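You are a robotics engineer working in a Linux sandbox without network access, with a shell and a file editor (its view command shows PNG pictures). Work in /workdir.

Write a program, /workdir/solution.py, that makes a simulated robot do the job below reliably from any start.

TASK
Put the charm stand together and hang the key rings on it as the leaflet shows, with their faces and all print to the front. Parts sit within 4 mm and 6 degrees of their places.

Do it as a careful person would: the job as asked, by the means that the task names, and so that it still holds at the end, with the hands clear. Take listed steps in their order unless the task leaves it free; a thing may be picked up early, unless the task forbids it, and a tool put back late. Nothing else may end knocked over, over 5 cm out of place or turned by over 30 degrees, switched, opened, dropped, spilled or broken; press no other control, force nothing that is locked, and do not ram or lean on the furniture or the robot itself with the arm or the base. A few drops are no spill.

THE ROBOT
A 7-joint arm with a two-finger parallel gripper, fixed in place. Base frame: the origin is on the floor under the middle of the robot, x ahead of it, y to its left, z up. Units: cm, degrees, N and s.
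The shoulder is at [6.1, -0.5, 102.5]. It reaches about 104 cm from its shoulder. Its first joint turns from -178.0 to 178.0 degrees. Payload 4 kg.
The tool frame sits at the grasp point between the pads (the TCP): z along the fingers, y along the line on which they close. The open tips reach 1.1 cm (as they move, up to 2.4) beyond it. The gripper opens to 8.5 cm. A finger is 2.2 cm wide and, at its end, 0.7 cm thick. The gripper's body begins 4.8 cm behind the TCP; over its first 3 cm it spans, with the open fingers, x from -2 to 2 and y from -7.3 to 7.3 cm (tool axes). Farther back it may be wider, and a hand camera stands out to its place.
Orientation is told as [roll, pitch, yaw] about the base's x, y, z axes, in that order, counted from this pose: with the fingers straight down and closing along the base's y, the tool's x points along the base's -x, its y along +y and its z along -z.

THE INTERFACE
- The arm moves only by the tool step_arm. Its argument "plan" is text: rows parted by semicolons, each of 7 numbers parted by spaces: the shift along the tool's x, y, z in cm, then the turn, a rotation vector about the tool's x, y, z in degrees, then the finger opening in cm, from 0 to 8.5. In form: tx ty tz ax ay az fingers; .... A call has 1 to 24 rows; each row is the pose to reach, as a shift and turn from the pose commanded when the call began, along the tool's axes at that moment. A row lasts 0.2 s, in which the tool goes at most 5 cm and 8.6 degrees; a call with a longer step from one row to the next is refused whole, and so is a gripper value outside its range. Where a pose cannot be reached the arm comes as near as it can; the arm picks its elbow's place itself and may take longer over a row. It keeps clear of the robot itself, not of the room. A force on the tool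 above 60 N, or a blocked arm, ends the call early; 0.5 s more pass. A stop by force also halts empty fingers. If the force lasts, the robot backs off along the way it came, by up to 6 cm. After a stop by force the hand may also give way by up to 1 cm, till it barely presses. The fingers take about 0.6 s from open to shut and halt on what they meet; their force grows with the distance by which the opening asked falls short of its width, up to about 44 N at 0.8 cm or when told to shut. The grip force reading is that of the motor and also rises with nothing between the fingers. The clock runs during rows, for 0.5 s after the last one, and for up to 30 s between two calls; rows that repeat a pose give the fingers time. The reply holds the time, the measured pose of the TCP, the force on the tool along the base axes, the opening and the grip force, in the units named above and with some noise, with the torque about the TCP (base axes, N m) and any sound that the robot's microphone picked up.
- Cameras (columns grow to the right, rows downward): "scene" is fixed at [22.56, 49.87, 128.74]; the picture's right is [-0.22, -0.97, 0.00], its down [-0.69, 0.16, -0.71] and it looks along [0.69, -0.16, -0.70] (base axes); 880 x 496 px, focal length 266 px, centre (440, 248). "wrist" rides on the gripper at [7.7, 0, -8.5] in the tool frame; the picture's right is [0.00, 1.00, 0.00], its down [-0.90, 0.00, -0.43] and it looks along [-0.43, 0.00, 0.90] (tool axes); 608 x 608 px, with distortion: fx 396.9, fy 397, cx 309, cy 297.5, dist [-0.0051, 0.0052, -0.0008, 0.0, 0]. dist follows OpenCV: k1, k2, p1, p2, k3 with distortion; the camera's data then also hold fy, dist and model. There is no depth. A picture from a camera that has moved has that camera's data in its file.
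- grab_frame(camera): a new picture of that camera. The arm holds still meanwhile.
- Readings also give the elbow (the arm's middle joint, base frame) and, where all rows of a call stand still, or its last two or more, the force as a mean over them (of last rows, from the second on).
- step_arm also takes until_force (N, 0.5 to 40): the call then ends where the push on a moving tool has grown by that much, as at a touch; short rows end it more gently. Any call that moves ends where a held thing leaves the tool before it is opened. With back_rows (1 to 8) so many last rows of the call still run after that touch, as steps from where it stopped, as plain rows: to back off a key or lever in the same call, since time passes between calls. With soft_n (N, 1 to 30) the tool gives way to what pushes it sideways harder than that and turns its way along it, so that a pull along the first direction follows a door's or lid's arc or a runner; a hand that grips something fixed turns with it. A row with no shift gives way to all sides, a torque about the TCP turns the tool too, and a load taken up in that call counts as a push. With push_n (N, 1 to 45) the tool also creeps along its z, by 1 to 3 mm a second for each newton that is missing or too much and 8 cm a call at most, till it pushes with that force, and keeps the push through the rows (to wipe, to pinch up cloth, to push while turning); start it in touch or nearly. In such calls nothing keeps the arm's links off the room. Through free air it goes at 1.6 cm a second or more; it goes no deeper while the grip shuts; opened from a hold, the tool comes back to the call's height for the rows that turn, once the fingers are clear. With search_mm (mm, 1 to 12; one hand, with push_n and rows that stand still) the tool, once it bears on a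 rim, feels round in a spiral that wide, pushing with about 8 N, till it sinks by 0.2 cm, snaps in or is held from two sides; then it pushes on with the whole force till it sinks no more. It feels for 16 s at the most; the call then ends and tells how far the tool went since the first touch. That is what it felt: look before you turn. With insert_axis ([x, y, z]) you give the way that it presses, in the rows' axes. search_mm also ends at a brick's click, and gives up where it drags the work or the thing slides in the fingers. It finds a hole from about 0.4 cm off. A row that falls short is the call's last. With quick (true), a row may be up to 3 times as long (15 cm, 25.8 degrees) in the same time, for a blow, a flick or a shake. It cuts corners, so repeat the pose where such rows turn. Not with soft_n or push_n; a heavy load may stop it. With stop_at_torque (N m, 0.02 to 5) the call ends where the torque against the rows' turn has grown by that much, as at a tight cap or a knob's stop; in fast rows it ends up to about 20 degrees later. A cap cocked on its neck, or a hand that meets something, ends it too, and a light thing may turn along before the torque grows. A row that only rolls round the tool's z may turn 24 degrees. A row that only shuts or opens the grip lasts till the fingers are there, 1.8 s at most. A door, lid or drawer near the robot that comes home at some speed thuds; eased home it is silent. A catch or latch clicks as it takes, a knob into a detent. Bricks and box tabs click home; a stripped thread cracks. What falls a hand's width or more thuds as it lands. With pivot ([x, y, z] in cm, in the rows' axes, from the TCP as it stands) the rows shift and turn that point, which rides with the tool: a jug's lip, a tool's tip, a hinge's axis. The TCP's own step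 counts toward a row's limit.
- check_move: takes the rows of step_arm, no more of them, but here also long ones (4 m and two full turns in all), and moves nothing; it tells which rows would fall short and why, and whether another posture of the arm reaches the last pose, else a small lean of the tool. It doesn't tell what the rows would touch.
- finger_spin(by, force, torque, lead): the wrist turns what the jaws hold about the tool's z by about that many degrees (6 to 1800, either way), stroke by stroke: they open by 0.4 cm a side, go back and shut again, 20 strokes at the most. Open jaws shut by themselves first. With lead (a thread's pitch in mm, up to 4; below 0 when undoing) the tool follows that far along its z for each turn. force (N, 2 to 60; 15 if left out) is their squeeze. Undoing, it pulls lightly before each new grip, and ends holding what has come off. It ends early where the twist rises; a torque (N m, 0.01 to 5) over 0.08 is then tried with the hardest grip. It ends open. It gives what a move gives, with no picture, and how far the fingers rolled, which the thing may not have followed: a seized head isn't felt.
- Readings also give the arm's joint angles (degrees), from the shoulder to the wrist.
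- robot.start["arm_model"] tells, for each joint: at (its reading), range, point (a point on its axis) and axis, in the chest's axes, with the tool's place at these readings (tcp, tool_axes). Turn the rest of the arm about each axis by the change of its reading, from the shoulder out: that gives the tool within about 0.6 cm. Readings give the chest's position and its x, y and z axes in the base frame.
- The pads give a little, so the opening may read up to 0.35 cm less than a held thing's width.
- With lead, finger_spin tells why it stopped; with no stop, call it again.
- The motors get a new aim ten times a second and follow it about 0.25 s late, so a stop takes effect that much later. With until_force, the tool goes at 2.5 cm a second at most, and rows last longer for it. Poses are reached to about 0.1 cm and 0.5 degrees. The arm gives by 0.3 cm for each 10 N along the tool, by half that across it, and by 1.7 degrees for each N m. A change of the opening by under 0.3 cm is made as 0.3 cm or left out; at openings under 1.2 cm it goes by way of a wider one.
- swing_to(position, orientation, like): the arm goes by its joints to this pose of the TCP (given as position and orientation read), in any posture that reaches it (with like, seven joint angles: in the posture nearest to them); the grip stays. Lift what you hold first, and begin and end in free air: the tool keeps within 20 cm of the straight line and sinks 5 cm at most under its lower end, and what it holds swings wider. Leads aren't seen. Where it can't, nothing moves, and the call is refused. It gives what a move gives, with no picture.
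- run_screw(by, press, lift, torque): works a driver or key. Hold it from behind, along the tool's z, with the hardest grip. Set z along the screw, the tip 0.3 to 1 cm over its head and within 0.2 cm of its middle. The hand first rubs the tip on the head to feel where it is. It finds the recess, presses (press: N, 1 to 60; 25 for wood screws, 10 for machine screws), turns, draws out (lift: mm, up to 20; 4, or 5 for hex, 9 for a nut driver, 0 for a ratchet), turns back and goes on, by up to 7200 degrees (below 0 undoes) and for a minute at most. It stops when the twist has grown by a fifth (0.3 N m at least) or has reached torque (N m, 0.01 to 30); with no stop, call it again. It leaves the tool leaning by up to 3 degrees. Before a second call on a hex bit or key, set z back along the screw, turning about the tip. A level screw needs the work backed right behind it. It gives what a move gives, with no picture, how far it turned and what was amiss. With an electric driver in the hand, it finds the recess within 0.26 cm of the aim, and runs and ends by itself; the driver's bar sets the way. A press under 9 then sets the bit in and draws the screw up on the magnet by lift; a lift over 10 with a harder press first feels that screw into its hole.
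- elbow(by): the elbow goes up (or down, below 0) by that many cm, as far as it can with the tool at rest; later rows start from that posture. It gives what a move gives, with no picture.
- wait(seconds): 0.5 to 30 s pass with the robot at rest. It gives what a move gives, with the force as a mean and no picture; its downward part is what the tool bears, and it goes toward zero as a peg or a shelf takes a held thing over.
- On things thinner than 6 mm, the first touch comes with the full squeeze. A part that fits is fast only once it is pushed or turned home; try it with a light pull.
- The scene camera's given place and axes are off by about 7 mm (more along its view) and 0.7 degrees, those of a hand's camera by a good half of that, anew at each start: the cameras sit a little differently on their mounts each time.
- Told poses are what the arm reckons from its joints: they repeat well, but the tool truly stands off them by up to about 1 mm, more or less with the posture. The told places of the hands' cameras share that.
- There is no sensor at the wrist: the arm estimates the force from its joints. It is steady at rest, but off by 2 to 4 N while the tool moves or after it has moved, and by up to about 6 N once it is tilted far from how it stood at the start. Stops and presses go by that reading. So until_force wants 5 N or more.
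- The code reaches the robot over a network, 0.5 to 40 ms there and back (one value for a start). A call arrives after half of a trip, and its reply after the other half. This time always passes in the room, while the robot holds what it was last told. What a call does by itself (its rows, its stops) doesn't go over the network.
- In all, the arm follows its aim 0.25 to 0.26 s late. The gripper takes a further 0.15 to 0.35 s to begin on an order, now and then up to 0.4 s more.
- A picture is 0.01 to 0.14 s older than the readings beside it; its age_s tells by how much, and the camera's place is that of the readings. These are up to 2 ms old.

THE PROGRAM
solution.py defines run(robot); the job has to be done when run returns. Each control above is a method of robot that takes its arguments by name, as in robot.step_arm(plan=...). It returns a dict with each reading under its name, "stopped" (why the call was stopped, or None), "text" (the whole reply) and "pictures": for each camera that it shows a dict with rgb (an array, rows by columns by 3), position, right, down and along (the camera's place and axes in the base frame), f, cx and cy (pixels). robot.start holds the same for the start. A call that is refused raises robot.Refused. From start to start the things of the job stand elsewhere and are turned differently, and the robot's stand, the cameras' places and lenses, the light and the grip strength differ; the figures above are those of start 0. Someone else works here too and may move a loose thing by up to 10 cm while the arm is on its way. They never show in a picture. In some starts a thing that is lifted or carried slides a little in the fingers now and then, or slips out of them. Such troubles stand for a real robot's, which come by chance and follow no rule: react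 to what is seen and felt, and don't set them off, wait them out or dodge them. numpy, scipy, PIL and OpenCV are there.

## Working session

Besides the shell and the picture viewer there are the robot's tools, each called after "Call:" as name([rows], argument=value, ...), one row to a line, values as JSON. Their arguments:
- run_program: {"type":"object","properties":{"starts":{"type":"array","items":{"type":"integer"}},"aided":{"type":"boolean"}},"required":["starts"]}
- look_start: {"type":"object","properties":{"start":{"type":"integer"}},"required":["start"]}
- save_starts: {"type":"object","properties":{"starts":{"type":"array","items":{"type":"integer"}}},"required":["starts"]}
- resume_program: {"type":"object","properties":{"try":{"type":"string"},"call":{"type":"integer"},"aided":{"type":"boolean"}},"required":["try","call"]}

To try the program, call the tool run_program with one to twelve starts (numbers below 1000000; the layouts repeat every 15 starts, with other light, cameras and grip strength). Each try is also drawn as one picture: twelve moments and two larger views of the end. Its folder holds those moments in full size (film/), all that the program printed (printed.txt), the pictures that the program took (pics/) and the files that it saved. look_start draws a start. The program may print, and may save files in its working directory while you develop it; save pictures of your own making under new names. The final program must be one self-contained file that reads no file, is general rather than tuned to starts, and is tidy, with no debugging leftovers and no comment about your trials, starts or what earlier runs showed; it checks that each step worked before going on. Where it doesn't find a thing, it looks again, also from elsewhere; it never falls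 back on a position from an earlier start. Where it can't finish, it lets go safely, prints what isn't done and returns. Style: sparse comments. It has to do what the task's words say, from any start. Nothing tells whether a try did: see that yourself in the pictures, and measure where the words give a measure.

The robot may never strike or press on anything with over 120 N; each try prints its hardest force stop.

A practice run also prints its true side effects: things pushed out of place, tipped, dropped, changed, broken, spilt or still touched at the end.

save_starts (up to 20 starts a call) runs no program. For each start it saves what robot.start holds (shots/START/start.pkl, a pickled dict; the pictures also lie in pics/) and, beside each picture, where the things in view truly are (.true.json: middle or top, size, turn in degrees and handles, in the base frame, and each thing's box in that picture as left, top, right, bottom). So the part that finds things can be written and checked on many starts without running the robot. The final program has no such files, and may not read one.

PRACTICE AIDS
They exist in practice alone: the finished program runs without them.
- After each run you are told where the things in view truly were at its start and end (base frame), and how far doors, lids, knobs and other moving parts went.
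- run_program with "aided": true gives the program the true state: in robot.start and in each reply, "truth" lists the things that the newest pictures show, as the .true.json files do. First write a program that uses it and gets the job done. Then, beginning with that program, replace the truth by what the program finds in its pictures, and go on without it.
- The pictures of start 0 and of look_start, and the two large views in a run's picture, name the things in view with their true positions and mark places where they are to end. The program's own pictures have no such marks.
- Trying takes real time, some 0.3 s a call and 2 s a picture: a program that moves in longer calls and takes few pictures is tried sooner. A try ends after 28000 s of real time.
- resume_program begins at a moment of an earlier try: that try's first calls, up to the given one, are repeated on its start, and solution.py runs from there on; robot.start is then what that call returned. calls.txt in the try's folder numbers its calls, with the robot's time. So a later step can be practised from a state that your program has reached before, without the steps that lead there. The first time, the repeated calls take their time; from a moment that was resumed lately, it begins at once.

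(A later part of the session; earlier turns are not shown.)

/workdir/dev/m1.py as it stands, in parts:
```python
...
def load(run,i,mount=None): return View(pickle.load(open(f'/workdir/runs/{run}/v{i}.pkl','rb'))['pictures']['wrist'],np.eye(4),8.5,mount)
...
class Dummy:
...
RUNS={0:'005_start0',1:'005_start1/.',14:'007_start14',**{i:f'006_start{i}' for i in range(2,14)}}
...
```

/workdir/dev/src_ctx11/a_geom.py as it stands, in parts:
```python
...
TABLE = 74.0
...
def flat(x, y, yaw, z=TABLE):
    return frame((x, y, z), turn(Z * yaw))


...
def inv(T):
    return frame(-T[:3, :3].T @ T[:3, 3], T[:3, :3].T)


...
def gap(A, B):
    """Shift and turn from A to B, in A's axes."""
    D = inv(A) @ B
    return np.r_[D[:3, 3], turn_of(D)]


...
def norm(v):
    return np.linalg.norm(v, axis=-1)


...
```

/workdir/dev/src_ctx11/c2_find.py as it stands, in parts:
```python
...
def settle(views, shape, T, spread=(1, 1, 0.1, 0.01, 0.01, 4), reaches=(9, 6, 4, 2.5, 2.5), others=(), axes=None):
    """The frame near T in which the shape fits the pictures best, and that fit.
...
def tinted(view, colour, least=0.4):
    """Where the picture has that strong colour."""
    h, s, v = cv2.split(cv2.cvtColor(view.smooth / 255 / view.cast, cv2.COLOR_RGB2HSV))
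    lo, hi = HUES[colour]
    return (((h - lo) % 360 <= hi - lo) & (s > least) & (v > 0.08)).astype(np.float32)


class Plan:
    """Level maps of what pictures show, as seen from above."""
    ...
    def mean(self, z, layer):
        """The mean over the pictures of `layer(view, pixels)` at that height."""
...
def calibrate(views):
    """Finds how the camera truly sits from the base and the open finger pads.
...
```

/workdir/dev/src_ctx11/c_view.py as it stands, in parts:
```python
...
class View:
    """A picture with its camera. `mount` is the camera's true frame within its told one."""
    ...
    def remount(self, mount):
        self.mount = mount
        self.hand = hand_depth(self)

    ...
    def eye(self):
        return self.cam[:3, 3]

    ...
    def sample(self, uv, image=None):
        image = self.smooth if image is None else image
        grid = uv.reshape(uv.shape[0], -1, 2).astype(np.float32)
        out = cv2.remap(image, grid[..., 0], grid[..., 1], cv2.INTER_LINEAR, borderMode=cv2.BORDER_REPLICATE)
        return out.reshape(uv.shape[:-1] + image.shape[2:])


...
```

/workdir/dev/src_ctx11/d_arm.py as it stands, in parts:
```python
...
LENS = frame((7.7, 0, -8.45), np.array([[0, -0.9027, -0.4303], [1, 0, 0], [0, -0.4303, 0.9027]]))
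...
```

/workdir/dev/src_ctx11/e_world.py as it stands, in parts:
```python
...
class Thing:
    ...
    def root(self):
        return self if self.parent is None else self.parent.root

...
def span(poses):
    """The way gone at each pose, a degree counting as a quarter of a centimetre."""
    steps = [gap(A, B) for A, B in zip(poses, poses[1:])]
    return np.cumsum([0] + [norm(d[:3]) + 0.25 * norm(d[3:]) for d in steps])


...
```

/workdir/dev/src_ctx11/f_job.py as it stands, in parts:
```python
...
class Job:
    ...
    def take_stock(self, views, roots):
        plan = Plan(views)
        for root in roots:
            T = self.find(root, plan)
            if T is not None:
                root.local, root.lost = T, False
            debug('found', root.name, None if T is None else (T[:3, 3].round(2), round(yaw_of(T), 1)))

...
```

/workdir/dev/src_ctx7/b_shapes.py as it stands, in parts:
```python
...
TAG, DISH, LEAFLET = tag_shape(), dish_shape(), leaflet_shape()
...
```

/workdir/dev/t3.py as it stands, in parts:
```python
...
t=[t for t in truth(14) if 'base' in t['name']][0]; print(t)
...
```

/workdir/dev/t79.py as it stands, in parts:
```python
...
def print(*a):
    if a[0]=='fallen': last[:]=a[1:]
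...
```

View /workdir/pics/a.png

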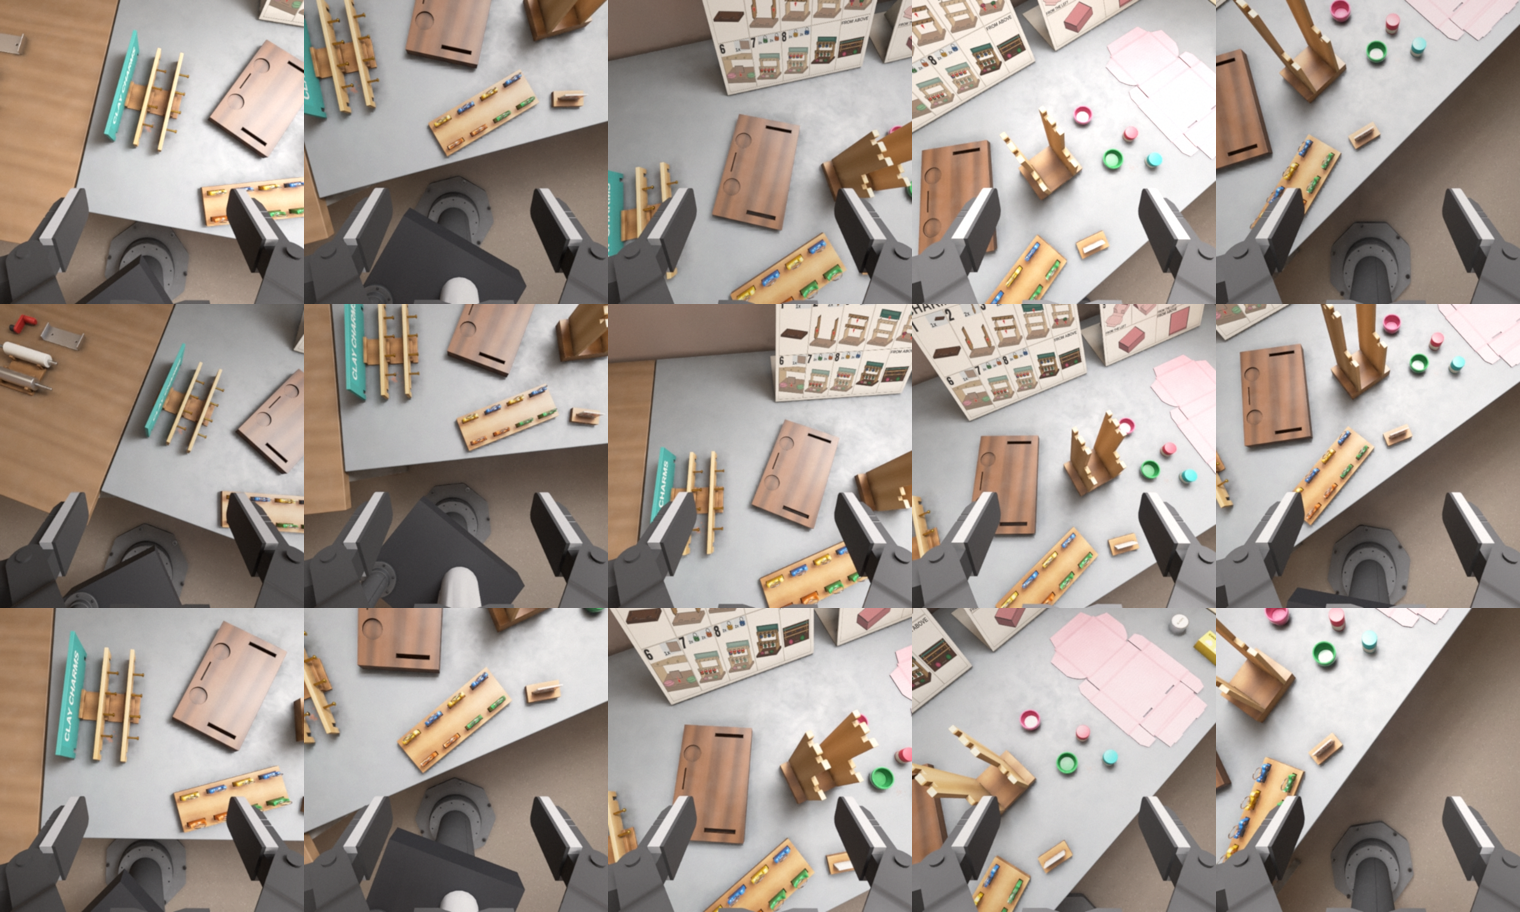

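```bash
cd /workdir; export OMP_NUM_THREADS=1; cat runs/037_start182/pics/006_wrist.json | head -c 900; echo; sed -i 's/^sys.path.insert(0,.\/workdir\/dev.)$/sys.path.insert(0,"\/workdir\/dev")\ndebug=lambda *a,**k: print(*a,**k)/' dev/m1.py; cat >> dev/m1.py <<'E'
def picviews(run,mount=None):
    out={}
    for f in sorted(glob.glob(f'/workdir/runs/{run}/pics/*_wrist.json')):
        d=json.load(open(f)); d['rgb']=np.array(Image.open(f[:-4]+'png'))
        v=View(d,np.eye(4),8.5,mount); v.tool=v.told@inv(LENS); v.remount(v.mount); out[int(f.split('/')[-1][:3])]=v
    return out
E
grep -n "print" dev/t79.py dev/t84.py | head
cat > dev/t90.py <<'E'
from m1 import *
V=list(picviews('037_start182').values())[1:]
j=Job(Dummy(RUNS[2]))
m,l=calibrate(V[:5]); print(gap(np.eye(4),m))
for v in V: v.remount(m)
for a in range(3):
    views=V[5*a:5*a+5]
    j.take_stock(views,[t for t in j.world.things if t.parent is None])
    print([(t.name,None if t.local is None else t.T[:2,3].round(1)) for t in j.dishes+j.pots])
    plan=Plan(views); root=j.dishes[0]
    tint = plan.mean(TABLE + root.shape.P[0, 2], lambda v, uv: v.sample(uv, tinted(v, root.colour, 0.3)))
    b=cv2.blur(tint,(11,11)); i=np.unravel_index((b*(norm(plan.grid-(92.6,8))<3)).argmax(),b.shape); print(b[i],plan.grid[i])
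    T,fit=settle(views,DISH,flat(92.6,8,0)); print(T[:3,3],fit.share,fit.seen,len(DISH.P))
E
cd dev; python3 t90.py
```

```text
{"position": [30.23, 34.46, 123.93], "right": [0.8171, -0.5764, -0.0036], "down": [-0.5691, -0.8057, -0.1645], "along": [0.0919, 0.1365, -0.9863], "f": 396.9, "cx": 309.0, "cy": 297.5, "fy": 397.0, "dist": [-0.0051, 0.0052, -0.0008, 0.0, 0], "model": "radial", "age_s": 0.091}
dev/t79.py:5:B=pickle.load(open('/workdir/dev/bench.pkl','rb')); _p=print; last=[]
dev/t79.py:6:def print(*a):
[-0.18549031 -0.25704041 -0.01425023  0.03402693 -0.02511677 -0.07286068]
found base (array([66.05, 36.12, 73.88]), np.float64(-162.0))
found panel holder (array([76.46, 14.36, 73.92]), np.float64(-44.7))
found rail holder (array([41.05, 53.49, 73.81]), np.float64(41.7))
found tag holder (array([60.15,  1.64, 73.8 ]), np.float64(-58.5))
found key ring holder (array([47.27, 17.21, 73.84]), np.float64(-29.6))
found pink dish None
found green dish (array([81.26, -1.26, 74.  ]), np.float64(0.0))
found leaflet (array([94.82, 39.83, 74.7 ]), np.float64(-46.2))
found pot None
found pot (array([ 82.44, -11.67,  73.99]), np.float64(0.0))
[('pink dish', None), ('green dish', array([81.3, -1.3])), ('pot', None), ('pot', array([ 82.4, -11.7]))]
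0.5078139 [93.2  8.7]
[92.57027916  7.93756381 73.99231656] 0.4936240430891121 341 122
found base (array([66.04, 36.12, 73.86]), np.float64(-162.0))
found panel holder (array([76.42, 14.33, 73.89]), np.float64(-45.0))
found rail holder (array([41.06, 53.45, 73.9 ]), np.float64(41.7))
found tag holder (array([60.14,  1.63, 73.81]), np.float64(-58.4))
found key ring holder (array([47.26, 17.21, 73.83]), np.float64(-29.6))
found pink dish None
found green dish None
found leaflet (array([94.61, 39.7 , 74.25]), np.float64(-46.5))
found pot None
found pot (array([ 82.47, -11.72,  73.94]), np.float64(0.0))
[('pink dish', None), ('green dish', array([81.3, -1.3])), ('pot', None), ('pot', array([ 82.5, -11.7]))]
0.76821166 [93.2  7.5]
[92.5378422   7.92723006 73.99301844] 0.4966059967187322 244 122
found base (array([66.05, 36.12, 73.87]), np.float64(-161.9))
found panel holder (array([76.45, 14.35, 73.91]), np.float64(-44.3))
found rail holder (array([41.05, 53.44, 73.9 ]), np.float64(41.7))
found tag holder (array([60.15,  1.62, 73.77]), np.float64(-58.6))
found key ring holder (array([47.26, 17.2 , 73.85]), np.float64(-29.6))
found pink dish None
found green dish (array([81.29, -1.32, 73.9 ]), np.float64(0.0))
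found leaflet (array([94.81, 39.84, 74.65]), np.float64(-46.3))
found pot None
found pot None
[('pink dish', None), ('green dish', array([81.3, -1.3])), ('pot', None), ('pot', array([ 82.5, -11.7]))]
0.44381672 [93.2  8.4]
[92.59239486  7.90005945 73.95948206] 0.45943719512358877 306 122
```

```bash
cd /workdir; export OMP_NUM_THREADS=1; ls runs | wc -l; python3 - <<'E'
import glob,re,os
seen={}
for d in sorted(glob.glob('/workdir/runs/*_start*')):
    n=int(d.split('start')[1]); fs=sorted(glob.glob(d+'/pics/*_wrist.json'))
    if len(fs)>=6 and int(os.path.basename(d)[:3])>=19 and int(os.path.basename(fs[5])[:3])<32: seen[n]=os.path.basename(d)
print(len(seen),list(seen.values()))
import pickle; pickle.dump(seen,open('/workdir/dev/surveys.pkl','wb'))
E
grep -n "def find" -A22 dev/src/f_job.py | head -40; grep -n "def best_fit" -A8 dev/src/c2_find.py
```

```text
132
76 ['019_start0', '020_start2', '020_start3', '019_start4', '019_start5', '020_start6', '021_start9', '021_start100', '025_start101', '022_start102', '022_start103', '022_start104', '022_start112', '022_start113', '023_start120', '023_start126', '024_start127', '024_start128', '024_start129', '025_start130', '026_start131', '026_start132', '026_start133', '027_start134', '026_start135', '026_start136', '026_start137', '027_start138', '026_start139', '026_start140', '026_start141', '026_start142', '032_start143', '033_start144', '031_start145', '033_start146', '031_start147', '031_start148', '033_start149', '032_start150', '033_start151', '033_start152', '033_start153', '034_start154', '034_start155', '034_start156', '034_start157', '035_start158', '035_start159', '035_start160', '035_start161', '035_start162', '036_start163', '036_start164', '036_start165', '036_start166', '036_start167', '036_start168', '036_start169',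 '036_start170', '036_start171', '036_start172', '036_start173', '036_start174', '037_start175', '037_start176', '037_start177', '037_start178', '037_start179', '037_start180', '037_start181', '037_start182', '037_start183', '037_start184', '037_start185', '037_start186']
41:    def find(self, root, plan):
42-        shape, rest, yaws, where = self.world.whole(root), flat(0, 0, 0), range(0, 360, 3), 1.0
43-        if root is self.leaflet:
44-            rest, yaws, where = LEAFLET_REST, range(-120, 0, 2), norm(plan.grid - SHOULDER[:2]) > 72
45-        elif root.colour:
46-            tint = plan.mean(TABLE + root.shape.P[0, 2], lambda v, uv: v.sample(uv, tinted(v, root.colour, 0.3)))
47-            P = np.dstack([plan.grid, np.full(tint.shape, TABLE + 2)])
48-            others = self.world.solids([root])
49-            yaws, where = [0], (cv2.blur(tint, (11, 11)) > 0.4) & (distances(others, P, 0) > 1)
50-        guesses = plan.guesses(shape, rest, yaws, 6, where)
51-        if root in (self.rack, self.tag_block):
52-            guesses = [T for T in both_ways(guesses) if T[:3, 1] @ (T[:3, 3] - SHOULDER) > 0]
53-        if root is self.leaflet:
54-            guesses = [T @ shift(x) for T in guesses for x in (-3, 0, 3)]
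55-        return best_fit(plan.views, shape, guesses, 0.5)
56-
57-    def sort_charms(self, views):
58-        """Two key rings of each colour, told by the order of their hues."""
59-        hues = []
60-        for charm in self.charms:
61-            P = carry(charm.T, list(itertools.product((-1.4, -1.1, -0.8, 0.8, 1.1, 1.4), (-0.2, 0, 0.2), (2, 2.4, 2.8))))
62-            colours = np.concatenate([v.sample(uv)[v.open_at(uv)] for v, uv in [(v, v.project(P)) for v in views]])
63-            hue, strength, _ = cv2.cvtColor(colours[None] / 255, cv2.COLOR_RGB2HSV)[0].T
122:def best_fit(views, shape, guesses, least, others=()):
123-    """The frame that fits best among those near the guesses, or None."""
124-    fits = [settle(views, shape, T, reaches=(6, 4, 2.5), others=others) for T in guesses]
125-    fits = [(fit.share, T) for T, fit in fits if fit.seen > 0.2 * len(shape.P) and fit.share > least]
126-    return settle(views, shape, max(fits, key=lambda f: f[0])[1], others=others)[0] if fits else None
127-
128-
129-def both_ways(frames):
130-    return [T @ frame(R=turn(Z * a)) for T in frames for a in (0, 180)]
```

```bash
cd /workdir/dev; export OMP_NUM_THREADS=1; cat > t91.py <<'E'
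# survey margins
from m1 import *
import os
S=pickle.load(open('surveys.pkl','rb')); part=int(sys.argv[1]); out={}
debug=lambda *a,**k: None
for n,run in list(S.items())[part::2]:
    V=list(picviews(run).values())[1:6]
    t0=time.time(); m,l=calibrate(V)
    if l is None: print(n,'NOCAL'); continue
    j=Job(Dummy(RUNS[n%15])); rec=[]
    def best_fit(views, shape, guesses, least, others=()):
        fits = [settle(views, shape, T, reaches=(6, 4, 2.5), others=others) for T in guesses]
        fits = sorted([(fit.share, T) for T, fit in fits if fit.seen > 0.2 * len(shape.P)],key=lambda f:-f[0])
        rec.append(fits)
        return settle(views, shape, fits[0][1], others=others)[0] if fits and fits[0][0]>least else None
    roots=[t for t in j.world.things if t.parent is None]
    j.take_stock(V,roots)
    out[n]=(run,m,l,[t.local for t in j.world.things],rec)
    s=''
    for r,f in zip(roots,rec):
        if not f: s+=' |   --   '; continue
        o=[a for a,T in f if span([T,f[0][1]])[-1]>2.5 and (r.colour is None or norm(gap(T,f[0][1])[:3])>1.5)]
        s+=' | %.2f %.2f'%(f[0][0],o[0] if o else 0)
    print('%3d'%n,s,flush=True)
pickle.dump(out,open(f'survey{part}.pkl','wb'))
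E
(python3 t91.py 0 > /tmp/s0.txt 2>&1 &); python3 t91.py 1 > /tmp/s1.txt 2>&1; sleep 20; echo "     base | panel | rail | tag | rack | pink | green | leaflet | red | teal"; cat /tmp/s0.txt /tmp/s1.txt | sort -n
```

```text
     base | panel | rail | tag | rack | pink | green | leaflet | red | teal
  0 
found base (array([56.17, 39.06, 73.86]), np.float64(-3.1))
found base (array([56.22, 39.07, 73.89]), np.float64(-3.0))
found base (array([56.24, 39.02, 73.9 ]), np.float64(-3.1))
found base (array([56.32, 38.82, 73.82]), np.float64(-3.2))
found base (array([56.35, 38.94, 73.93]), np.float64(-3.0))
found base (array([56.74, 32.14, 73.91]), np.float64(161.8))
found base (array([56.74, 32.19, 73.92]), np.float64(161.9))
found base (array([56.77, 32.23, 73.85]), np.float64(161.8))
found base (array([56.81, 32.16, 73.83]), np.float64(161.8))
found base (array([56.84, 32.26, 73.92]), np.float64(161.8))
found base (array([61.18, 37.89, 73.87]), np.float64(60.6))
found base (array([61.21, 37.84, 73.83]), np.float64(60.4))
found base (array([61.22, 37.92, 73.85]), np.float64(60.5))
found base (array([61.23, 37.9 , 73.9 ]), np.float64(60.5))
found base (array([61.33, 37.96, 73.92]), np.float64(60.5))
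found base (array([62.23, 33.62, 73.87]), np.float64(133.0))
found base (array([62.29, 33.53, 73.88]), np.float64(132.9))
found base (array([62.32, 38.7 , 73.92]), np.float64(61.9))
found base (array([62.33, 33.51, 73.86]), np.float64(132.8))
found base (array([62.37, 38.41, 73.82]), np.float64(61.4))
found base (array([62.41, 33.42, 73.91]), np.float64(132.8))
found base (array([62.43, 38.48, 73.9 ]), np.float64(61.6))
found base (array([62.48, 33.59, 73.46]), np.float64(132.9))
found base (array([62.48, 38.46, 73.93]), np.float64(61.5))
found base (array([63.65, 38.73, 73.8 ]), np.float64(-28.1))
found base (array([63.69, 38.58, 73.82]), np.float64(-28.0))
found base (array([63.75, 38.76, 73.9 ]), np.float64(-28.1))
found base (array([63.81, 38.56, 73.88]), np.float64(-28.2))
found base (array([63.88, 38.54, 73.88]), np.float64(-28.2))
found base (array([64.21, 32.03, 73.9 ]), np.float64(-31.7))
found base (array([64.22, 31.91, 73.87]), np.float64(-31.7))
found base (array([64.26, 31.96, 73.85]), np.float64(-31.8))
found base (array([64.32, 32.  , 73.82]), np.float64(-31.7))
found base (array([64.33, 31.82, 73.9 ]), np.float64(-31.8))
found base (array([64.35, 31.86, 73.89]), np.float64(-31.7))
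found base (array([65.18, 41.91, 73.83]), np.float64(-48.9))
found base (array([65.21, 41.84, 73.8 ]), np.float64(-48.9))
found base (array([65.24, 41.8 , 73.87]), np.float64(-48.9))
found base (array([65.36, 41.87, 73.82]), np.float64(-48.9))
found base (array([65.4 , 41.84, 73.78]), np.float64(-49.0))
found base (array([65.61, 33.23, 73.87]), np.float64(-44.1))
found base (array([65.69, 33.14, 73.87]), np.float64(-44.1))
found base (array([65.79, 32.9 , 73.86]), np.float64(-44.2))
found base (array([65.82, 32.96, 73.89]), np.float64(-44.2))
found base (array([65.83, 33.19, 73.88]), np.float64(-44.1))
found base (array([65.88, 36.21, 73.89]), np.float64(-161.9))
found base (array([66.01, 36.26, 73.86]), np.float64(-161.9))
found base (array([66.03, 36.25, 73.92]), np.float64(-161.9))
found base (array([66.05, 36.12, 73.88]), np.float64(-162.0))
found base (array([66.09, 36.15, 73.82]), np.float64(-162.0))
found base (array([66.15, 30.36, 73.88]), np.float64(40.0))
found base (array([66.19, 30.22, 73.85]), np.float64(39.9))
found base (array([66.21, 30.32, 73.9 ]), np.float64(39.8))
found base (array([66.23, 30.21, 73.93]), np.float64(40.0))
found base (array([66.23, 30.32, 73.83]), np.float64(39.8))
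found base (array([66.24, 41.83, 73.77]), np.float64(166.0))
found base (array([66.26, 41.84, 73.75]), np.float64(166.0))
found base (array([66.29, 41.8 , 73.81]), np.float64(166.0))
found base (array([66.31, 41.83, 73.78]), np.float64(166.1))
found base (array([66.34, 41.81, 73.86]), np.float64(165.9))
found base (array([68.73, 32.16, 73.9 ]), np.float64(-48.7))
found base (array([68.81, 32.05, 73.89]), np.float64(-48.7))
found base (array([68.81, 32.15, 73.94]), np.float64(-48.7))
found base (array([68.83, 32.03, 73.89]), np.float64(-48.7))
found base (array([68.89, 32.07, 73.86]), np.float64(-48.9))
found base (array([70.19, 33.62, 73.89]), np.float64(52.6))
found base (array([70.22, 33.63, 73.83]), np.float64(52.6))
found base (array([70.26, 33.51, 73.78]), np.float64(52.6))
found base (array([70.28, 33.48, 73.88]), np.float64(52.6))
found base (array([70.29, 33.56, 73.87]), np.float64(52.6))
found base (array([70.32, 33.56, 73.86]), np.float64(52.5))
found base (array([71.45, 27.96, 73.75]), np.float64(-126.7))
found base (array([71.45, 28.01, 73.89]), np.float64(-126.6))
found base (array([71.49, 28.  , 73.85]), np.float64(-126.5))
found base (array([71.53, 27.96, 73.86]), np.float64(-126.6))
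found base (array([71.56, 27.95, 73.91]), np.float64(-126.6))
found green dish (array([ 79.55, -15.92,  73.93]), np.float64(0.0))
found green dish (array([ 79.57, -16.04,  73.89]), np.float64(-0.0))
found green dish (array([ 79.58, -16.  ,  74.02]), np.float64(0.0))
found green dish (array([ 79.59, -16.1 ,  73.91]), np.float64(0.0))
found green dish (array([ 79.67, -16.1 ,  74.01]), np.float64(-0.0))
found green dish (array([101.13,  13.35,  73.96]), np.float64(0.0))
found green dish (array([101.22,  13.22,  73.98]), np.float64(0.0))
found green dish (array([101.26,  12.9 ,  74.01]), np.float64(0.0))
found green dish (array([101.33,  12.96,  74.  ]), np.float64(-0.0))
found green dish (array([101.35,  13.28,  73.98]), np.float64(0.0))
found green dish (array([51.39, -0.51, 73.9 ]), np.float64(0.0))
found green dish (array([51.55, -0.49, 73.8 ]), np.float64(0.0))
found green dish (array([51.56, -0.48, 73.87]), np.float64(0.0))
found green dish (array([51.61, -0.35, 73.85]), np.float64(0.0))
found green dish (array([53.64, 29.73, 73.89]), np.float64(0.0))
found green dish (array([53.65, 29.64, 73.86]), np.float64(0.0))
found green dish (array([53.68, 29.6 , 73.92]), np.float64(-0.0))
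found green dish (array([53.79, 29.67, 73.85]), np.float64(-0.0))
found green dish (array([53.83, 29.66, 73.81]), np.float64(0.0))
found green dish (array([63.48, -0.81, 73.93]), np.float64(0.0))
found green dish (array([63.55, -0.83, 73.93]), np.float64(-0.0))
found green dish (array([63.57, -0.9 , 73.91]), np.float64(0.0))
found green dish (array([63.58, -0.96, 73.91]), np.float64(-0.0))
found green dish (array([63.61, -0.9 , 73.87]), np.float64(-0.0))
found green dish (array([66.97, -2.74, 73.96]), np.float64(0.0))
found green dish (array([67.  , -2.65, 73.96]), np.float64(0.0))
found green dish (array([67.03, -2.8 , 73.87]), np.float64(0.0))
found green dish (array([67.04, -2.89, 73.94]), np.float64(0.0))
found green dish (array([67.08, -2.69, 73.94]), np.float64(0.0))
found green dish (array([67.12, -2.85, 73.92]), np.float64(-0.0))
found green dish (array([68.01, -8.3 , 73.96]), np.float64(0.0))
found green dish (array([68.09, -8.23, 73.9 ]), np.float64(0.0))
found green dish (array([68.13, -8.29, 73.94]), np.float64(-0.0))
found green dish (array([68.14, -8.3 , 73.91]), np.float64(-0.0))
found green dish (array([68.19, -8.22, 73.97]), np.float64(-0.0))
found green dish (array([69.56, -3.94, 73.84]), np.float64(0.0))
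found green dish (array([69.56, -3.95, 73.8 ]), np.float64(0.0))
found green dish (array([69.57, -4.05, 73.9 ]), np.float64(-0.0))
found green dish (array([69.65, -4.  , 73.84]), np.float64(0.0))
found green dish (array([69.65, -4.01, 73.91]), np.float64(-0.0))
found green dish (array([69.65, -4.1 , 73.84]), np.float64(-0.0))
found green dish (array([74.12, -7.38, 74.03]), np.float64(-0.0))
found green dish (array([74.15, -7.4 , 74.01]), np.float64(0.0))
found green dish (array([74.22, -6.16, 74.  ]), np.float64(0.0))
found green dish (array([74.36, -6.33, 74.  ]), np.float64(0.0))
found green dish (array([74.52, -7.24, 73.88]), np.float64(0.0))
found green dish (array([74.52, -7.26, 73.9 ]), np.float64(0.0))
found green dish (array([74.57, -7.51, 73.97]), np.float64(0.0))
found green dish (array([74.68, -6.3 , 73.94]), np.float64(0.0))
found green dish (array([74.72, -6.08, 73.91]), np.float64(-0.0))
found green dish (array([74.8 , -6.33, 73.94]), np.float64(-0.0))
found green dish (array([76.12, -4.51, 73.91]), np.float64(0.0))
found green dish (array([76.13, -4.44, 74.  ]), np.float64(-0.0))
found green dish (array([76.14, -4.42, 73.93]), np.float64(0.0))
found green dish (array([76.22, -4.5 , 73.84]), np.float64(-0.0))
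found green dish (array([76.24, -4.41, 73.94]), np.float64(0.0))
found green dish (array([76.29, -6.22, 73.94]), np.float64(-0.0))
found green dish (array([76.38, -6.26, 73.95]), np.float64(0.0))
found green dish (array([76.44, -6.24, 73.96]), np.float64(0.0))
found green dish (array([76.71, -6.23, 73.88]), np.float64(0.0))
found green dish (array([76.88, -6.16, 73.96]), np.float64(0.0))
found green dish (array([81.15, -1.26, 73.9 ]), np.float64(0.0))
found green dish (array([81.26, -1.18, 73.99]), np.float64(0.0))
found green dish (array([81.26, -1.21, 73.92]), np.float64(0.0))
found green dish (array([81.26, -1.26, 74.  ]), np.float64(0.0))
found green dish (array([81.34, -1.34, 73.89]), np.float64(-0.0))
found green dish (array([82.88,  8.32, 73.89]), np.float64(0.0))
found green dish (array([82.93,  8.27, 73.94]), np.float64(0.0))
found green dish (array([82.97,  8.06, 73.9 ]), np.float64(0.0))
found green dish (array([82.99,  8.37, 73.8 ]), np.float64(0.0))
found green dish (array([83.1 ,  8.24, 73.93]), np.float64(0.0))
found green dish (array([89.17, -4.42, 73.97]), np.float64(0.0))
found green dish (array([89.26, -4.34, 73.98]), np.float64(0.0))
found green dish (array([89.27, -4.36, 73.96]), np.float64(0.0))
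found green dish (array([89.31, -4.4 , 73.93]), np.float64(0.0))
found green dish (array([89.35, -4.41, 73.98]), np.float64(0.0))
found key ring holder (array([35.18, 21.55, 73.88]), np.float64(-48.2))
found key ring holder (array([35.24, 21.5 , 73.88]), np.float64(-48.1))
found key ring holder (array([35.26, 21.55, 73.92]), np.float64(-48.2))
found key ring holder (array([35.31, 21.34, 73.86]), np.float64(-48.2))
found key ring holder (array([35.38, 21.42, 73.84]), np.float64(-48.2))
found key ring holder (array([41.58, 20.2 , 73.86]), np.float64(-27.5))
found key ring holder (array([41.68, 20.36, 73.59]), np.float64(-27.0))
found key ring holder (array([41.69, 20.24, 73.83]), np.float64(-27.4))
found key ring holder (array([41.71, 20.24, 73.87]), np.float64(-27.4))
found key ring holder (array([43.33, 20.99, 73.84]), np.float64(-37.0))
found key ring holder (array([43.36, 20.9 , 73.83]), np.float64(-37.0))
found key ring holder (array([43.39, 20.84, 73.83]), np.float64(-37.0))
found key ring holder (array([43.51, 20.92, 73.83]), np.float64(-37.0))
found key ring holder (array([43.52, 20.91, 73.78]), np.float64(-37.0))
found key ring holder (array([44.96, 12.72, 73.89]), np.float64(-55.4))
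found key ring holder (array([44.99, 12.77, 73.84]), np.float64(-55.4))
found key ring holder (array([44.99, 12.82, 73.84]), np.float64(-55.4))
found key ring holder (array([45.02, 12.72, 73.87]), np.float64(-55.4))
found key ring holder (array([45.06, 12.82, 73.88]), np.float64(-55.3))
found key ring holder (array([46.51, 25.16, 73.84]), np.float64(-48.7))
found key ring holder (array([46.54, 25.02, 73.8 ]), np.float64(-48.7))
found key ring holder (array([46.61, 25.21, 73.88]), np.float64(-48.7))
found key ring holder (array([46.64, 25.03, 73.86]), np.float64(-48.8))
found key ring holder (array([46.72, 25.02, 73.8 ]), np.float64(-48.8))
found key ring holder (array([47.08, 17.26, 73.79]), np.float64(-29.6))
found key ring holder (array([47.21, 17.3 , 73.81]), np.float64(-29.6))
found key ring holder (array([47.24, 17.31, 73.89]), np.float64(-29.6))
found key ring holder (array([47.27, 17.21, 73.84]), np.float64(-29.6))
found key ring holder (array([47.28, 17.21, 73.79]), np.float64(-29.6))
found key ring holder (array([48.64, 16.43, 73.86]), np.float64(-42.2))
found key ring holder (array([48.66, 16.45, 73.85]), np.float64(-42.0))
found key ring holder (array([48.68, 16.46, 73.8 ]), np.float64(-42.1))
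found key ring holder (array([48.68, 16.48, 73.85]), np.float64(-42.1))
found key ring holder (array([48.77, 16.53, 73.85]), np.float64(-42.1))
found key ring holder (array([49.85,  8.32, 73.79]), np.float64(-43.2))
found key ring holder (array([49.87,  8.37, 73.89]), np.float64(-43.1))
found key ring holder (array([49.92,  8.34, 73.85]), np.float64(-43.2))
found key ring holder (array([49.94,  8.32, 73.84]), np.float64(-43.2))
found key ring holder (array([49.98,  8.3 , 73.91]), np.float64(-43.1))
found key ring holder (array([51.19,  7.25, 73.89]), np.float64(-46.7))
found key ring holder (array([51.21,  7.13, 73.89]), np.float64(-46.9))
found key ring holder (array([51.21,  7.23, 73.77]), np.float64(-46.9))
found key ring holder (array([51.22,  7.21, 73.85]), np.float64(-46.9))
found key ring holder (array([51.27,  7.1 , 73.88]), np.float64(-46.8))
found key ring holder (array([51.28, 18.67, 73.74]), np.float64(-61.1))
found key ring holder (array([51.28, 18.67, 73.87]), np.float64(-61.0))
found key ring holder (array([51.28, 19.52, 73.86]), np.float64(-55.2))
found key ring holder (array([51.3 , 18.58, 73.78]), np.float64(-61.1))
found key ring holder (array([51.34, 19.53, 73.87]), np.float64(-55.2))
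found key ring holder (array([51.36, 18.52, 73.79]), np.float64(-61.1))
found key ring holder (array([51.36, 18.62, 73.84]), np.float64(-61.0))
found key ring holder (array([51.36, 19.43, 73.86]), np.float64(-55.2))
found key ring holder (array([51.38, 19.39, 73.78]), np.float64(-55.1))
found key ring holder (array([51.39, 18.61, 73.79]), np.float64(-61.1))
found key ring holder (array([51.41, 19.46, 73.84]), np.float64(-55.3))
found key ring holder (array([52.56, 17.89, 73.79]), np.float64(-35.2))
found key ring holder (array([52.63, 17.8 , 73.91]), np.float64(-35.2))
found key ring holder (array([52.65, 19.61, 73.75]), np.float64(-46.8))
found key ring holder (array([52.67, 19.6 , 73.78]), np.float64(-46.8))
found key ring holder (array([52.7 , 17.59, 73.87]), np.float64(-35.4))
found key ring holder (array([52.71, 19.61, 73.85]), np.float64(-46.9))
found key ring holder (array([52.72, 19.55, 73.83]), np.float64(-46.8))
found key ring holder (array([52.73, 17.67, 73.8 ]), np.float64(-35.4))
found key ring holder (array([52.77, 17.85, 73.83]), np.float64(-35.3))
found key ring holder (array([52.78, 19.59, 73.74]), np.float64(-46.7))
found key ring holder (array([52.91, 18.56, 73.86]), np.float64(-52.8))
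found key ring holder (array([52.94, 18.48, 73.84]), np.float64(-52.9))
found key ring holder (array([52.98, 18.49, 73.82]), np.float64(-53.0))
found key ring holder (array([53.04, 18.39, 73.89]), np.float64(-53.0))
found key ring holder (array([53.11, 14.97, 73.84]), np.float64(-44.4))
found key ring holder (array([53.11, 15.03, 73.88]), np.float64(-44.3))
found key ring holder (array([53.11, 18.53, 73.35]), np.float64(-52.9))
found key ring holder (array([53.12, 14.89, 73.86]), np.float64(-44.2))
found key ring holder (array([53.19, 14.85, 73.84]), np.float64(-44.4))
< truncated lines 229-530 >
...1.67, -5.12, 74.  ]), np.float64(0.0))
found pot (array([81.67, -5.23, 74.04]), np.float64(0.0))
found pot (array([81.67, -5.44, 74.02]), np.float64(0.0))
found pot (array([81.87, -5.29, 73.95]), np.float64(0.0))
found pot (array([85.09, -8.82, 74.04]), np.float64(0.0))
found pot (array([85.22, -8.88, 73.99]), np.float64(0.0))
found pot (array([85.24, -8.82, 73.98]), np.float64(0.0))
found pot (array([85.25, -8.82, 73.92]), np.float64(0.0))
found pot (array([85.3 , -8.72, 73.99]), np.float64(0.0))
found pot (array([85.3 , -8.88, 73.94]), np.float64(0.0))
found pot (array([85.34, -8.78, 73.97]), np.float64(0.0))
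found pot (array([85.36, -8.78, 74.04]), np.float64(0.0))
found pot (array([85.52, -8.38, 73.99]), np.float64(0.0))
found pot (array([85.8 , -8.13, 73.99]), np.float64(0.0))
found pot (array([85.85, -7.95, 74.04]), np.float64(0.0))
found pot (array([85.86, -8.12, 73.99]), np.float64(0.0))
found pot (array([85.86, -8.12, 74.07]), np.float64(0.0))
found pot (array([85.87, -8.21, 74.01]), np.float64(0.0))
found pot (array([85.88, -7.96, 73.93]), np.float64(0.0))
found pot (array([85.9 , -8.19, 73.87]), np.float64(0.0))
found pot (array([85.93, -8.02, 73.83]), np.float64(0.0))
found pot (array([85.94, -8.15, 74.01]), np.float64(0.0))
found pot (array([85.94, -8.26, 74.01]), np.float64(0.0))
found pot (array([85.95, -8.1 , 73.99]), np.float64(0.0))
found pot (array([86.01, -7.91, 73.98]), np.float64(0.0))
found pot (array([86.01, -8.08, 74.08]), np.float64(0.0))
found pot (array([86.01, -8.18, 74.05]), np.float64(0.0))
found pot (array([86.05, -8.18, 74.01]), np.float64(0.0))
found pot (array([88.63, -5.21, 73.91]), np.float64(0.0))
found pot (array([88.63, -5.29, 74.01]), np.float64(0.0))
found pot (array([88.67, -5.31, 73.93]), np.float64(0.0))
found pot (array([88.71, -5.2 , 74.05]), np.float64(0.0))
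found pot (array([88.73, -5.18, 73.95]), np.float64(0.0))
found pot (array([88.73, -5.26, 74.  ]), np.float64(0.0))
found pot (array([88.74, -5.35, 73.99]), np.float64(0.0))
found pot (array([88.76, -5.23, 74.04]), np.float64(0.0))
found pot (array([88.77, -5.19, 74.08]), np.float64(0.0))
found pot (array([88.77, -5.25, 73.97]), np.float64(0.0))
found pot (array([88.8 , -5.25, 74.02]), np.float64(0.0))
found pot (array([88.8 , -5.29, 73.96]), np.float64(0.0))
found pot (array([88.81, -5.37, 73.97]), np.float64(0.0))
found pot (array([92.15, -1.78, 74.  ]), np.float64(0.0))
found pot (array([92.15, -8.73, 74.01]), np.float64(0.0))
found pot (array([92.18, -1.57, 74.  ]), np.float64(0.0))
found pot (array([92.18, -1.6 , 74.06]), np.float64(0.0))
found pot (array([92.18, -8.59, 74.04]), np.float64(0.0))
found pot (array([92.19, -1.75, 74.05]), np.float64(0.0))
found pot (array([92.21, -8.66, 74.03]), np.float64(0.0))
found pot (array([92.21, -8.74, 74.01]), np.float64(0.0))
found pot (array([92.22, -1.86, 74.06]), np.float64(0.0))
found pot (array([92.24, -1.77, 74.06]), np.float64(0.0))
found pot (array([92.24, -1.81, 73.93]), np.float64(-0.0))
found pot (array([92.24, -8.69, 73.96]), np.float64(0.0))
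found pot (array([92.24, -8.82, 74.02]), np.float64(0.0))
found pot (array([92.25, -8.65, 74.05]), np.float64(0.0))
found pot (array([92.26, -1.72, 74.04]), np.float64(0.0))
found pot (array([92.28, -8.82, 74.04]), np.float64(0.0))
found pot (array([92.29, -1.67, 73.91]), np.float64(0.0))
found pot (array([92.29, -8.73, 74.02]), np.float64(0.0))
found pot (array([92.3 , -8.81, 74.04]), np.float64(0.0))
found pot (array([92.31, -8.77, 74.04]), np.float64(0.0))
found pot (array([92.33, -1.79, 74.01]), np.float64(-0.0))
found pot (array([92.33, -1.9 , 74.04]), np.float64(-0.0))
found pot (array([92.36, -1.55, 74.  ]), np.float64(0.0))
found pot (array([92.38, -1.83, 74.08]), np.float64(0.0))
found pot (array([92.4 , -1.82, 74.05]), np.float64(0.0))
found pot (array([95.11, -4.95, 74.  ]), np.float64(0.0))
found pot (array([95.69, -5.06, 73.98]), np.float64(0.0))
found pot (array([95.76, -5.16, 73.99]), np.float64(0.0))
found pot (array([95.77, -5.48, 73.99]), np.float64(0.0))
found pot (array([95.79, -5.16, 74.05]), np.float64(0.0))
found pot (array([95.82, -5.42, 73.98]), np.float64(0.0))
found pot (array([95.83, -5.32, 73.98]), np.float64(0.0))
found pot (array([95.86, -5.11, 73.98]), np.float64(0.0))
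found pot (array([95.87, -5.23, 74.  ]), np.float64(0.0))
found pot None
found pot None
found pot None
found pot None
found pot None
found pot None
found rail holder (array([27.11, 42.99, 73.79]), np.float64(50.4))
found rail holder (array([27.11, 43.04, 73.71]), np.float64(50.8))
found rail holder (array([27.2 , 42.95, 73.96]), np.float64(50.6))
found rail holder (array([27.25, 42.98, 73.92]), np.float64(50.5))
found rail holder (array([28.66, 52.25, 73.98]), np.float64(43.5))
found rail holder (array([28.72, 52.28, 73.95]), np.float64(43.6))
found rail holder (array([28.75, 52.2 , 73.99]), np.float64(43.5))
found rail holder (array([28.83, 52.11, 73.82]), np.float64(43.4))
found rail holder (array([28.84, 52.16, 73.9 ]), np.float64(43.6))
found rail holder (array([30.61, 47.78, 73.86]), np.float64(41.4))
found rail holder (array([30.63, 47.74, 73.87]), np.float64(41.3))
found rail holder (array([30.65, 47.85, 73.8 ]), np.float64(41.3))
found rail holder (array([30.67, 47.72, 73.87]), np.float64(41.4))
found rail holder (array([30.71, 47.85, 73.89]), np.float64(41.3))
found rail holder (array([30.84, 44.67, 73.83]), np.float64(31.6))
found rail holder (array([30.88, 44.68, 73.89]), np.float64(31.5))
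found rail holder (array([30.89, 44.66, 73.88]), np.float64(31.4))
found rail holder (array([30.89, 44.69, 73.86]), np.float64(31.6))
found rail holder (array([31.  , 44.77, 73.88]), np.float64(31.5))
found rail holder (array([34.93, 48.75, 73.95]), np.float64(48.9))
found rail holder (array([34.95, 48.63, 73.81]), np.float64(49.0))
found rail holder (array([35.04, 48.81, 73.95]), np.float64(49.0))
found rail holder (array([35.1 , 48.65, 73.93]), np.float64(48.8))
found rail holder (array([35.18, 48.66, 73.84]), np.float64(48.8))
found rail holder (array([35.29, 45.33, 73.95]), np.float64(45.7))
found rail holder (array([35.36, 45.33, 73.94]), np.float64(45.7))
found rail holder (array([35.37, 45.19, 73.9 ]), np.float64(45.8))
found rail holder (array([35.4 , 45.22, 73.98]), np.float64(45.7))
found rail holder (array([35.46, 45.27, 73.96]), np.float64(45.7))
found rail holder (array([36.98, 38.87, 73.85]), np.float64(48.3))
found rail holder (array([37.02, 50.09, 73.94]), np.float64(21.5))
found rail holder (array([37.03, 38.76, 73.88]), np.float64(48.2))
found rail holder (array([37.06, 38.73, 73.86]), np.float64(48.3))
found rail holder (array([37.06, 38.84, 73.93]), np.float64(48.2))
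found rail holder (array([37.06, 38.89, 73.85]), np.float64(48.1))
found rail holder (array([37.1 , 50.1 , 73.88]), np.float64(21.3))
found rail holder (array([37.2 , 50.1 , 73.86]), np.float64(21.3))
found rail holder (array([37.25, 50.13, 73.51]), np.float64(21.4))
found rail holder (array([37.26, 50.01, 73.93]), np.float64(21.3))
found rail holder (array([37.6 , 42.93, 73.95]), np.float64(30.6))
found rail holder (array([37.6 , 42.95, 73.86]), np.float64(30.6))
found rail holder (array([37.62, 42.88, 73.77]), np.float64(30.6))
found rail holder (array([37.66, 42.8 , 73.95]), np.float64(30.6))
found rail holder (array([37.69, 42.87, 73.94]), np.float64(30.6))
found rail holder (array([37.7 , 42.93, 73.82]), np.float64(30.5))
found rail holder (array([38.11, 46.81, 73.95]), np.float64(41.2))
found rail holder (array([38.13, 46.95, 73.9 ]), np.float64(41.2))
found rail holder (array([38.19, 46.93, 73.89]), np.float64(41.1))
found rail holder (array([38.24, 46.96, 73.81]), np.float64(41.1))
found rail holder (array([38.26, 46.79, 73.91]), np.float64(41.0))
found rail holder (array([38.26, 46.79, 73.91]), np.float64(41.1))
found rail holder (array([39.31, 55.1 , 73.86]), np.float64(42.8))
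found rail holder (array([39.31, 55.15, 73.75]), np.float64(42.8))
found rail holder (array([39.34, 55.05, 73.88]), np.float64(42.9))
found rail holder (array([39.34, 55.09, 73.71]), np.float64(42.9))
found rail holder (array([39.41, 55.16, 73.83]), np.float64(42.7))
found rail holder (array([40.63, 53.13, 73.96]), np.float64(47.9))
found rail holder (array([40.65, 53.1 , 73.82]), np.float64(47.9))
found rail holder (array([40.66, 53.02, 73.93]), np.float64(47.9))
found rail holder (array([40.76, 53.11, 73.86]), np.float64(47.9))
found rail holder (array([40.81, 53.08, 73.87]), np.float64(47.8))
found rail holder (array([40.83, 53.49, 73.98]), np.float64(41.8))
found rail holder (array([40.98, 53.59, 73.86]), np.float64(41.8))
found rail holder (array([41.01, 53.57, 73.94]), np.float64(41.8))
found rail holder (array([41.05, 53.49, 73.81]), np.float64(41.7))
found rail holder (array([41.06, 53.5 , 73.8 ]), np.float64(41.7))
found rail holder (array([42.7 , 38.65, 73.79]), np.float64(50.9))
found rail holder (array([42.71, 38.67, 73.9 ]), np.float64(51.0))
found rail holder (array([42.75, 38.67, 73.88]), np.float64(50.9))
found rail holder (array([42.79, 38.64, 73.87]), np.float64(50.9))
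found rail holder (array([42.82, 38.6 , 73.93]), np.float64(50.9))
found rail holder (array([47.07, 54.98, 73.93]), np.float64(47.4))
found rail holder (array([47.15, 54.91, 73.84]), np.float64(47.3))
found rail holder (array([47.31, 54.71, 73.84]), np.float64(47.2))
found rail holder (array([47.32, 54.97, 73.9 ]), np.float64(47.4))
found rail holder (array([47.35, 54.79, 73.86]), np.float64(47.2))
found tag holder (array([57.14,  9.44, 73.77]), np.float64(-31.1))
found tag holder (array([57.28,  9.48, 73.74]), np.float64(-31.0))
found tag holder (array([57.31,  9.48, 73.77]), np.float64(-31.0))
found tag holder (array([57.34,  9.66, 73.64]), np.float64(-30.6))
found tag holder (array([59.98,  1.67, 73.77]), np.float64(-58.6))
found tag holder (array([60.12,  1.71, 73.81]), np.float64(-58.6))
found tag holder (array([60.12,  1.73, 73.85]), np.float64(-58.5))
found tag holder (array([60.15,  1.64, 73.8 ]), np.float64(-58.5))
found tag holder (array([60.16,  1.62, 73.78]), np.float64(-58.5))
found tag holder (array([61.5 ,  8.83, 73.77]), np.float64(-22.7))
found tag holder (array([61.57,  8.78, 73.82]), np.float64(-22.6))
found tag holder (array([61.58,  8.86, 73.74]), np.float64(-22.7))
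found tag holder (array([61.61,  8.58, 73.78]), np.float64(-22.8))
found tag holder (array([61.73,  8.71, 73.78]), np.float64(-22.6))
found tag holder (array([65.57,  7.53, 73.78]), np.float64(-19.8))
found tag holder (array([65.62,  7.55, 73.85]), np.float64(-19.5))
found tag holder (array([65.62,  7.59, 73.77]), np.float64(-19.6))
found tag holder (array([65.64,  7.54, 73.78]), np.float64(-19.6))
found tag holder (array([65.71,  7.61, 73.86]), np.float64(-19.7))
found tag holder (array([68.18,  2.8 , 73.86]), np.float64(-17.4))
found tag holder (array([68.22,  2.87, 73.86]), np.float64(-17.2))
found tag holder (array([68.22,  2.88, 73.79]), np.float64(-17.4))
found tag holder (array([68.28,  2.81, 73.77]), np.float64(-17.4))
found tag holder (array([68.3 ,  2.91, 73.87]), np.float64(-17.3))
found tag holder (array([68.98,  5.1 , 73.84]), np.float64(-44.4))
found tag holder (array([69.  ,  5.17, 73.85]), np.float64(-44.4))
found tag holder (array([69.02,  5.03, 73.79]), np.float64(-44.5))
found tag holder (array([69.07,  4.95, 73.86]), np.float64(-44.7))
found tag holder (array([69.07,  5.14, 73.84]), np.float64(-44.5))
found tag holder (array([69.11,  5.  , 73.84]), np.float64(-44.5))
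found tag holder (array([69.24,  9.07, 73.73]), np.float64(-5.8))
found tag holder (array([69.26,  8.98, 73.79]), np.float64(-5.7))
found tag holder (array([69.32,  8.93, 73.8 ]), np.float64(-5.7))
found tag holder (array([69.41,  9.01, 73.81]), np.float64(-5.7))
found tag holder (array([69.44,  8.99, 73.7 ]), np.float64(-5.7))
found tag holder (array([69.88, -8.75, 73.81]), np.float64(-50.9))
found tag holder (array([69.92, -8.68, 73.87]), np.float64(-50.7))
found tag holder (array([69.94, -8.69, 73.91]), np.float64(-50.6))
found tag holder (array([69.94, -8.74, 73.88]), np.float64(-50.9))
found tag holder (array([70.03, -8.75, 73.85]), np.float64(-50.8))
found tag holder (array([70.6 , 15.67, 73.77]), np.float64(-58.3))
found tag holder (array([70.64, 15.53, 73.87]), np.float64(-58.1))
found tag holder (array([70.7 , 15.72, 73.81]), np.float64(-58.1))
found tag holder (array([70.72, 15.49, 73.87]), np.float64(-58.1))
found tag holder (array([70.8 , 15.47, 73.86]), np.float64(-58.2))
found tag holder (array([72.18,  9.33, 73.75]), np.float64(-21.9))
found tag holder (array([72.18,  9.33, 73.77]), np.float64(-22.1))
found tag holder (array([72.19,  9.21, 73.78]), np.float64(-22.2))
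found tag holder (array([72.21,  6.45, 73.76]), np.float64(-12.1))
found tag holder (array([72.24,  9.19, 73.8 ]), np.float64(-22.2))
found tag holder (array([72.25,  6.38, 73.89]), np.float64(-12.1))
found tag holder (array([72.25,  9.29, 73.82]), np.float64(-22.2))
found tag holder (array([72.26,  9.26, 73.84]), np.float64(-22.2))
found tag holder (array([72.28,  6.13, 73.9 ]), np.float64(-12.2))
found tag holder (array([72.34,  6.18, 73.84]), np.float64(-12.2))
found tag holder (array([72.37,  6.42, 73.88]), np.float64(-12.2))
found tag holder (array([72.88,  7.67, 73.8 ]), np.float64(-62.5))
found tag holder (array([72.94,  7.62, 73.84]), np.float64(-62.5))
found tag holder (array([72.94,  7.64, 73.66]), np.float64(-62.4))
found tag holder (array([73.  ,  7.62, 73.76]), np.float64(-62.3))
found tag holder (array([73.05,  7.69, 73.8 ]), np.float64(-62.2))
found tag holder (array([74.89,  3.85, 73.81]), np.float64(-36.6))
found tag holder (array([74.96,  3.75, 73.81]), np.float64(-36.6))
found tag holder (array([74.96,  3.84, 73.86]), np.float64(-36.5))
found tag holder (array([74.99,  3.76, 73.83]), np.float64(-36.8))
found tag holder (array([75.03,  3.72, 73.76]), np.float64(-36.7))
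found tag holder (array([75.54, -2.36, 73.79]), np.float64(-77.2))
found tag holder (array([75.59, -2.43, 73.85]), np.float64(-77.1))
found tag holder (array([75.59, -2.47, 73.71]), np.float64(-77.3))
found tag holder (array([75.59, -2.55, 73.72]), np.float64(-77.2))
found tag holder (array([75.65, -2.52, 73.85]), np.float64(-77.2))
found tag holder (array([78.03, 20.04, 73.81]), np.float64(-70.2))
found tag holder (array([78.08, 19.9 , 73.82]), np.float64(-70.3))
found tag holder (array([78.12, 19.88, 73.84]), np.float64(-70.3))
found tag holder (array([78.18, 19.77, 73.86]), np.float64(-70.4))
found tag holder (array([78.29, 19.98, 73.39]), np.float64(-70.5))
  2 
  3 
  4 
  5 
  6 
  9 
100 
101 
102 
103 
104 
112 
113 
120 
126 
127 
128 
129 
130 
131 
132 
133 
134 
135 
136 
137 
138 
139 
140 
141 
142 
143 
144 
145 
146 
147 
148 
149 
150 
151 
152 
153 
154 
155 
156 
157 
158 
159 
160 
161 
162 
163 
164 
165 
166 
167 
168 
169 
170 
171 
172 
173 
174 
175 
176 
177 
178 
179 
180 
181 
182 
183 
184 
185 
186 
```

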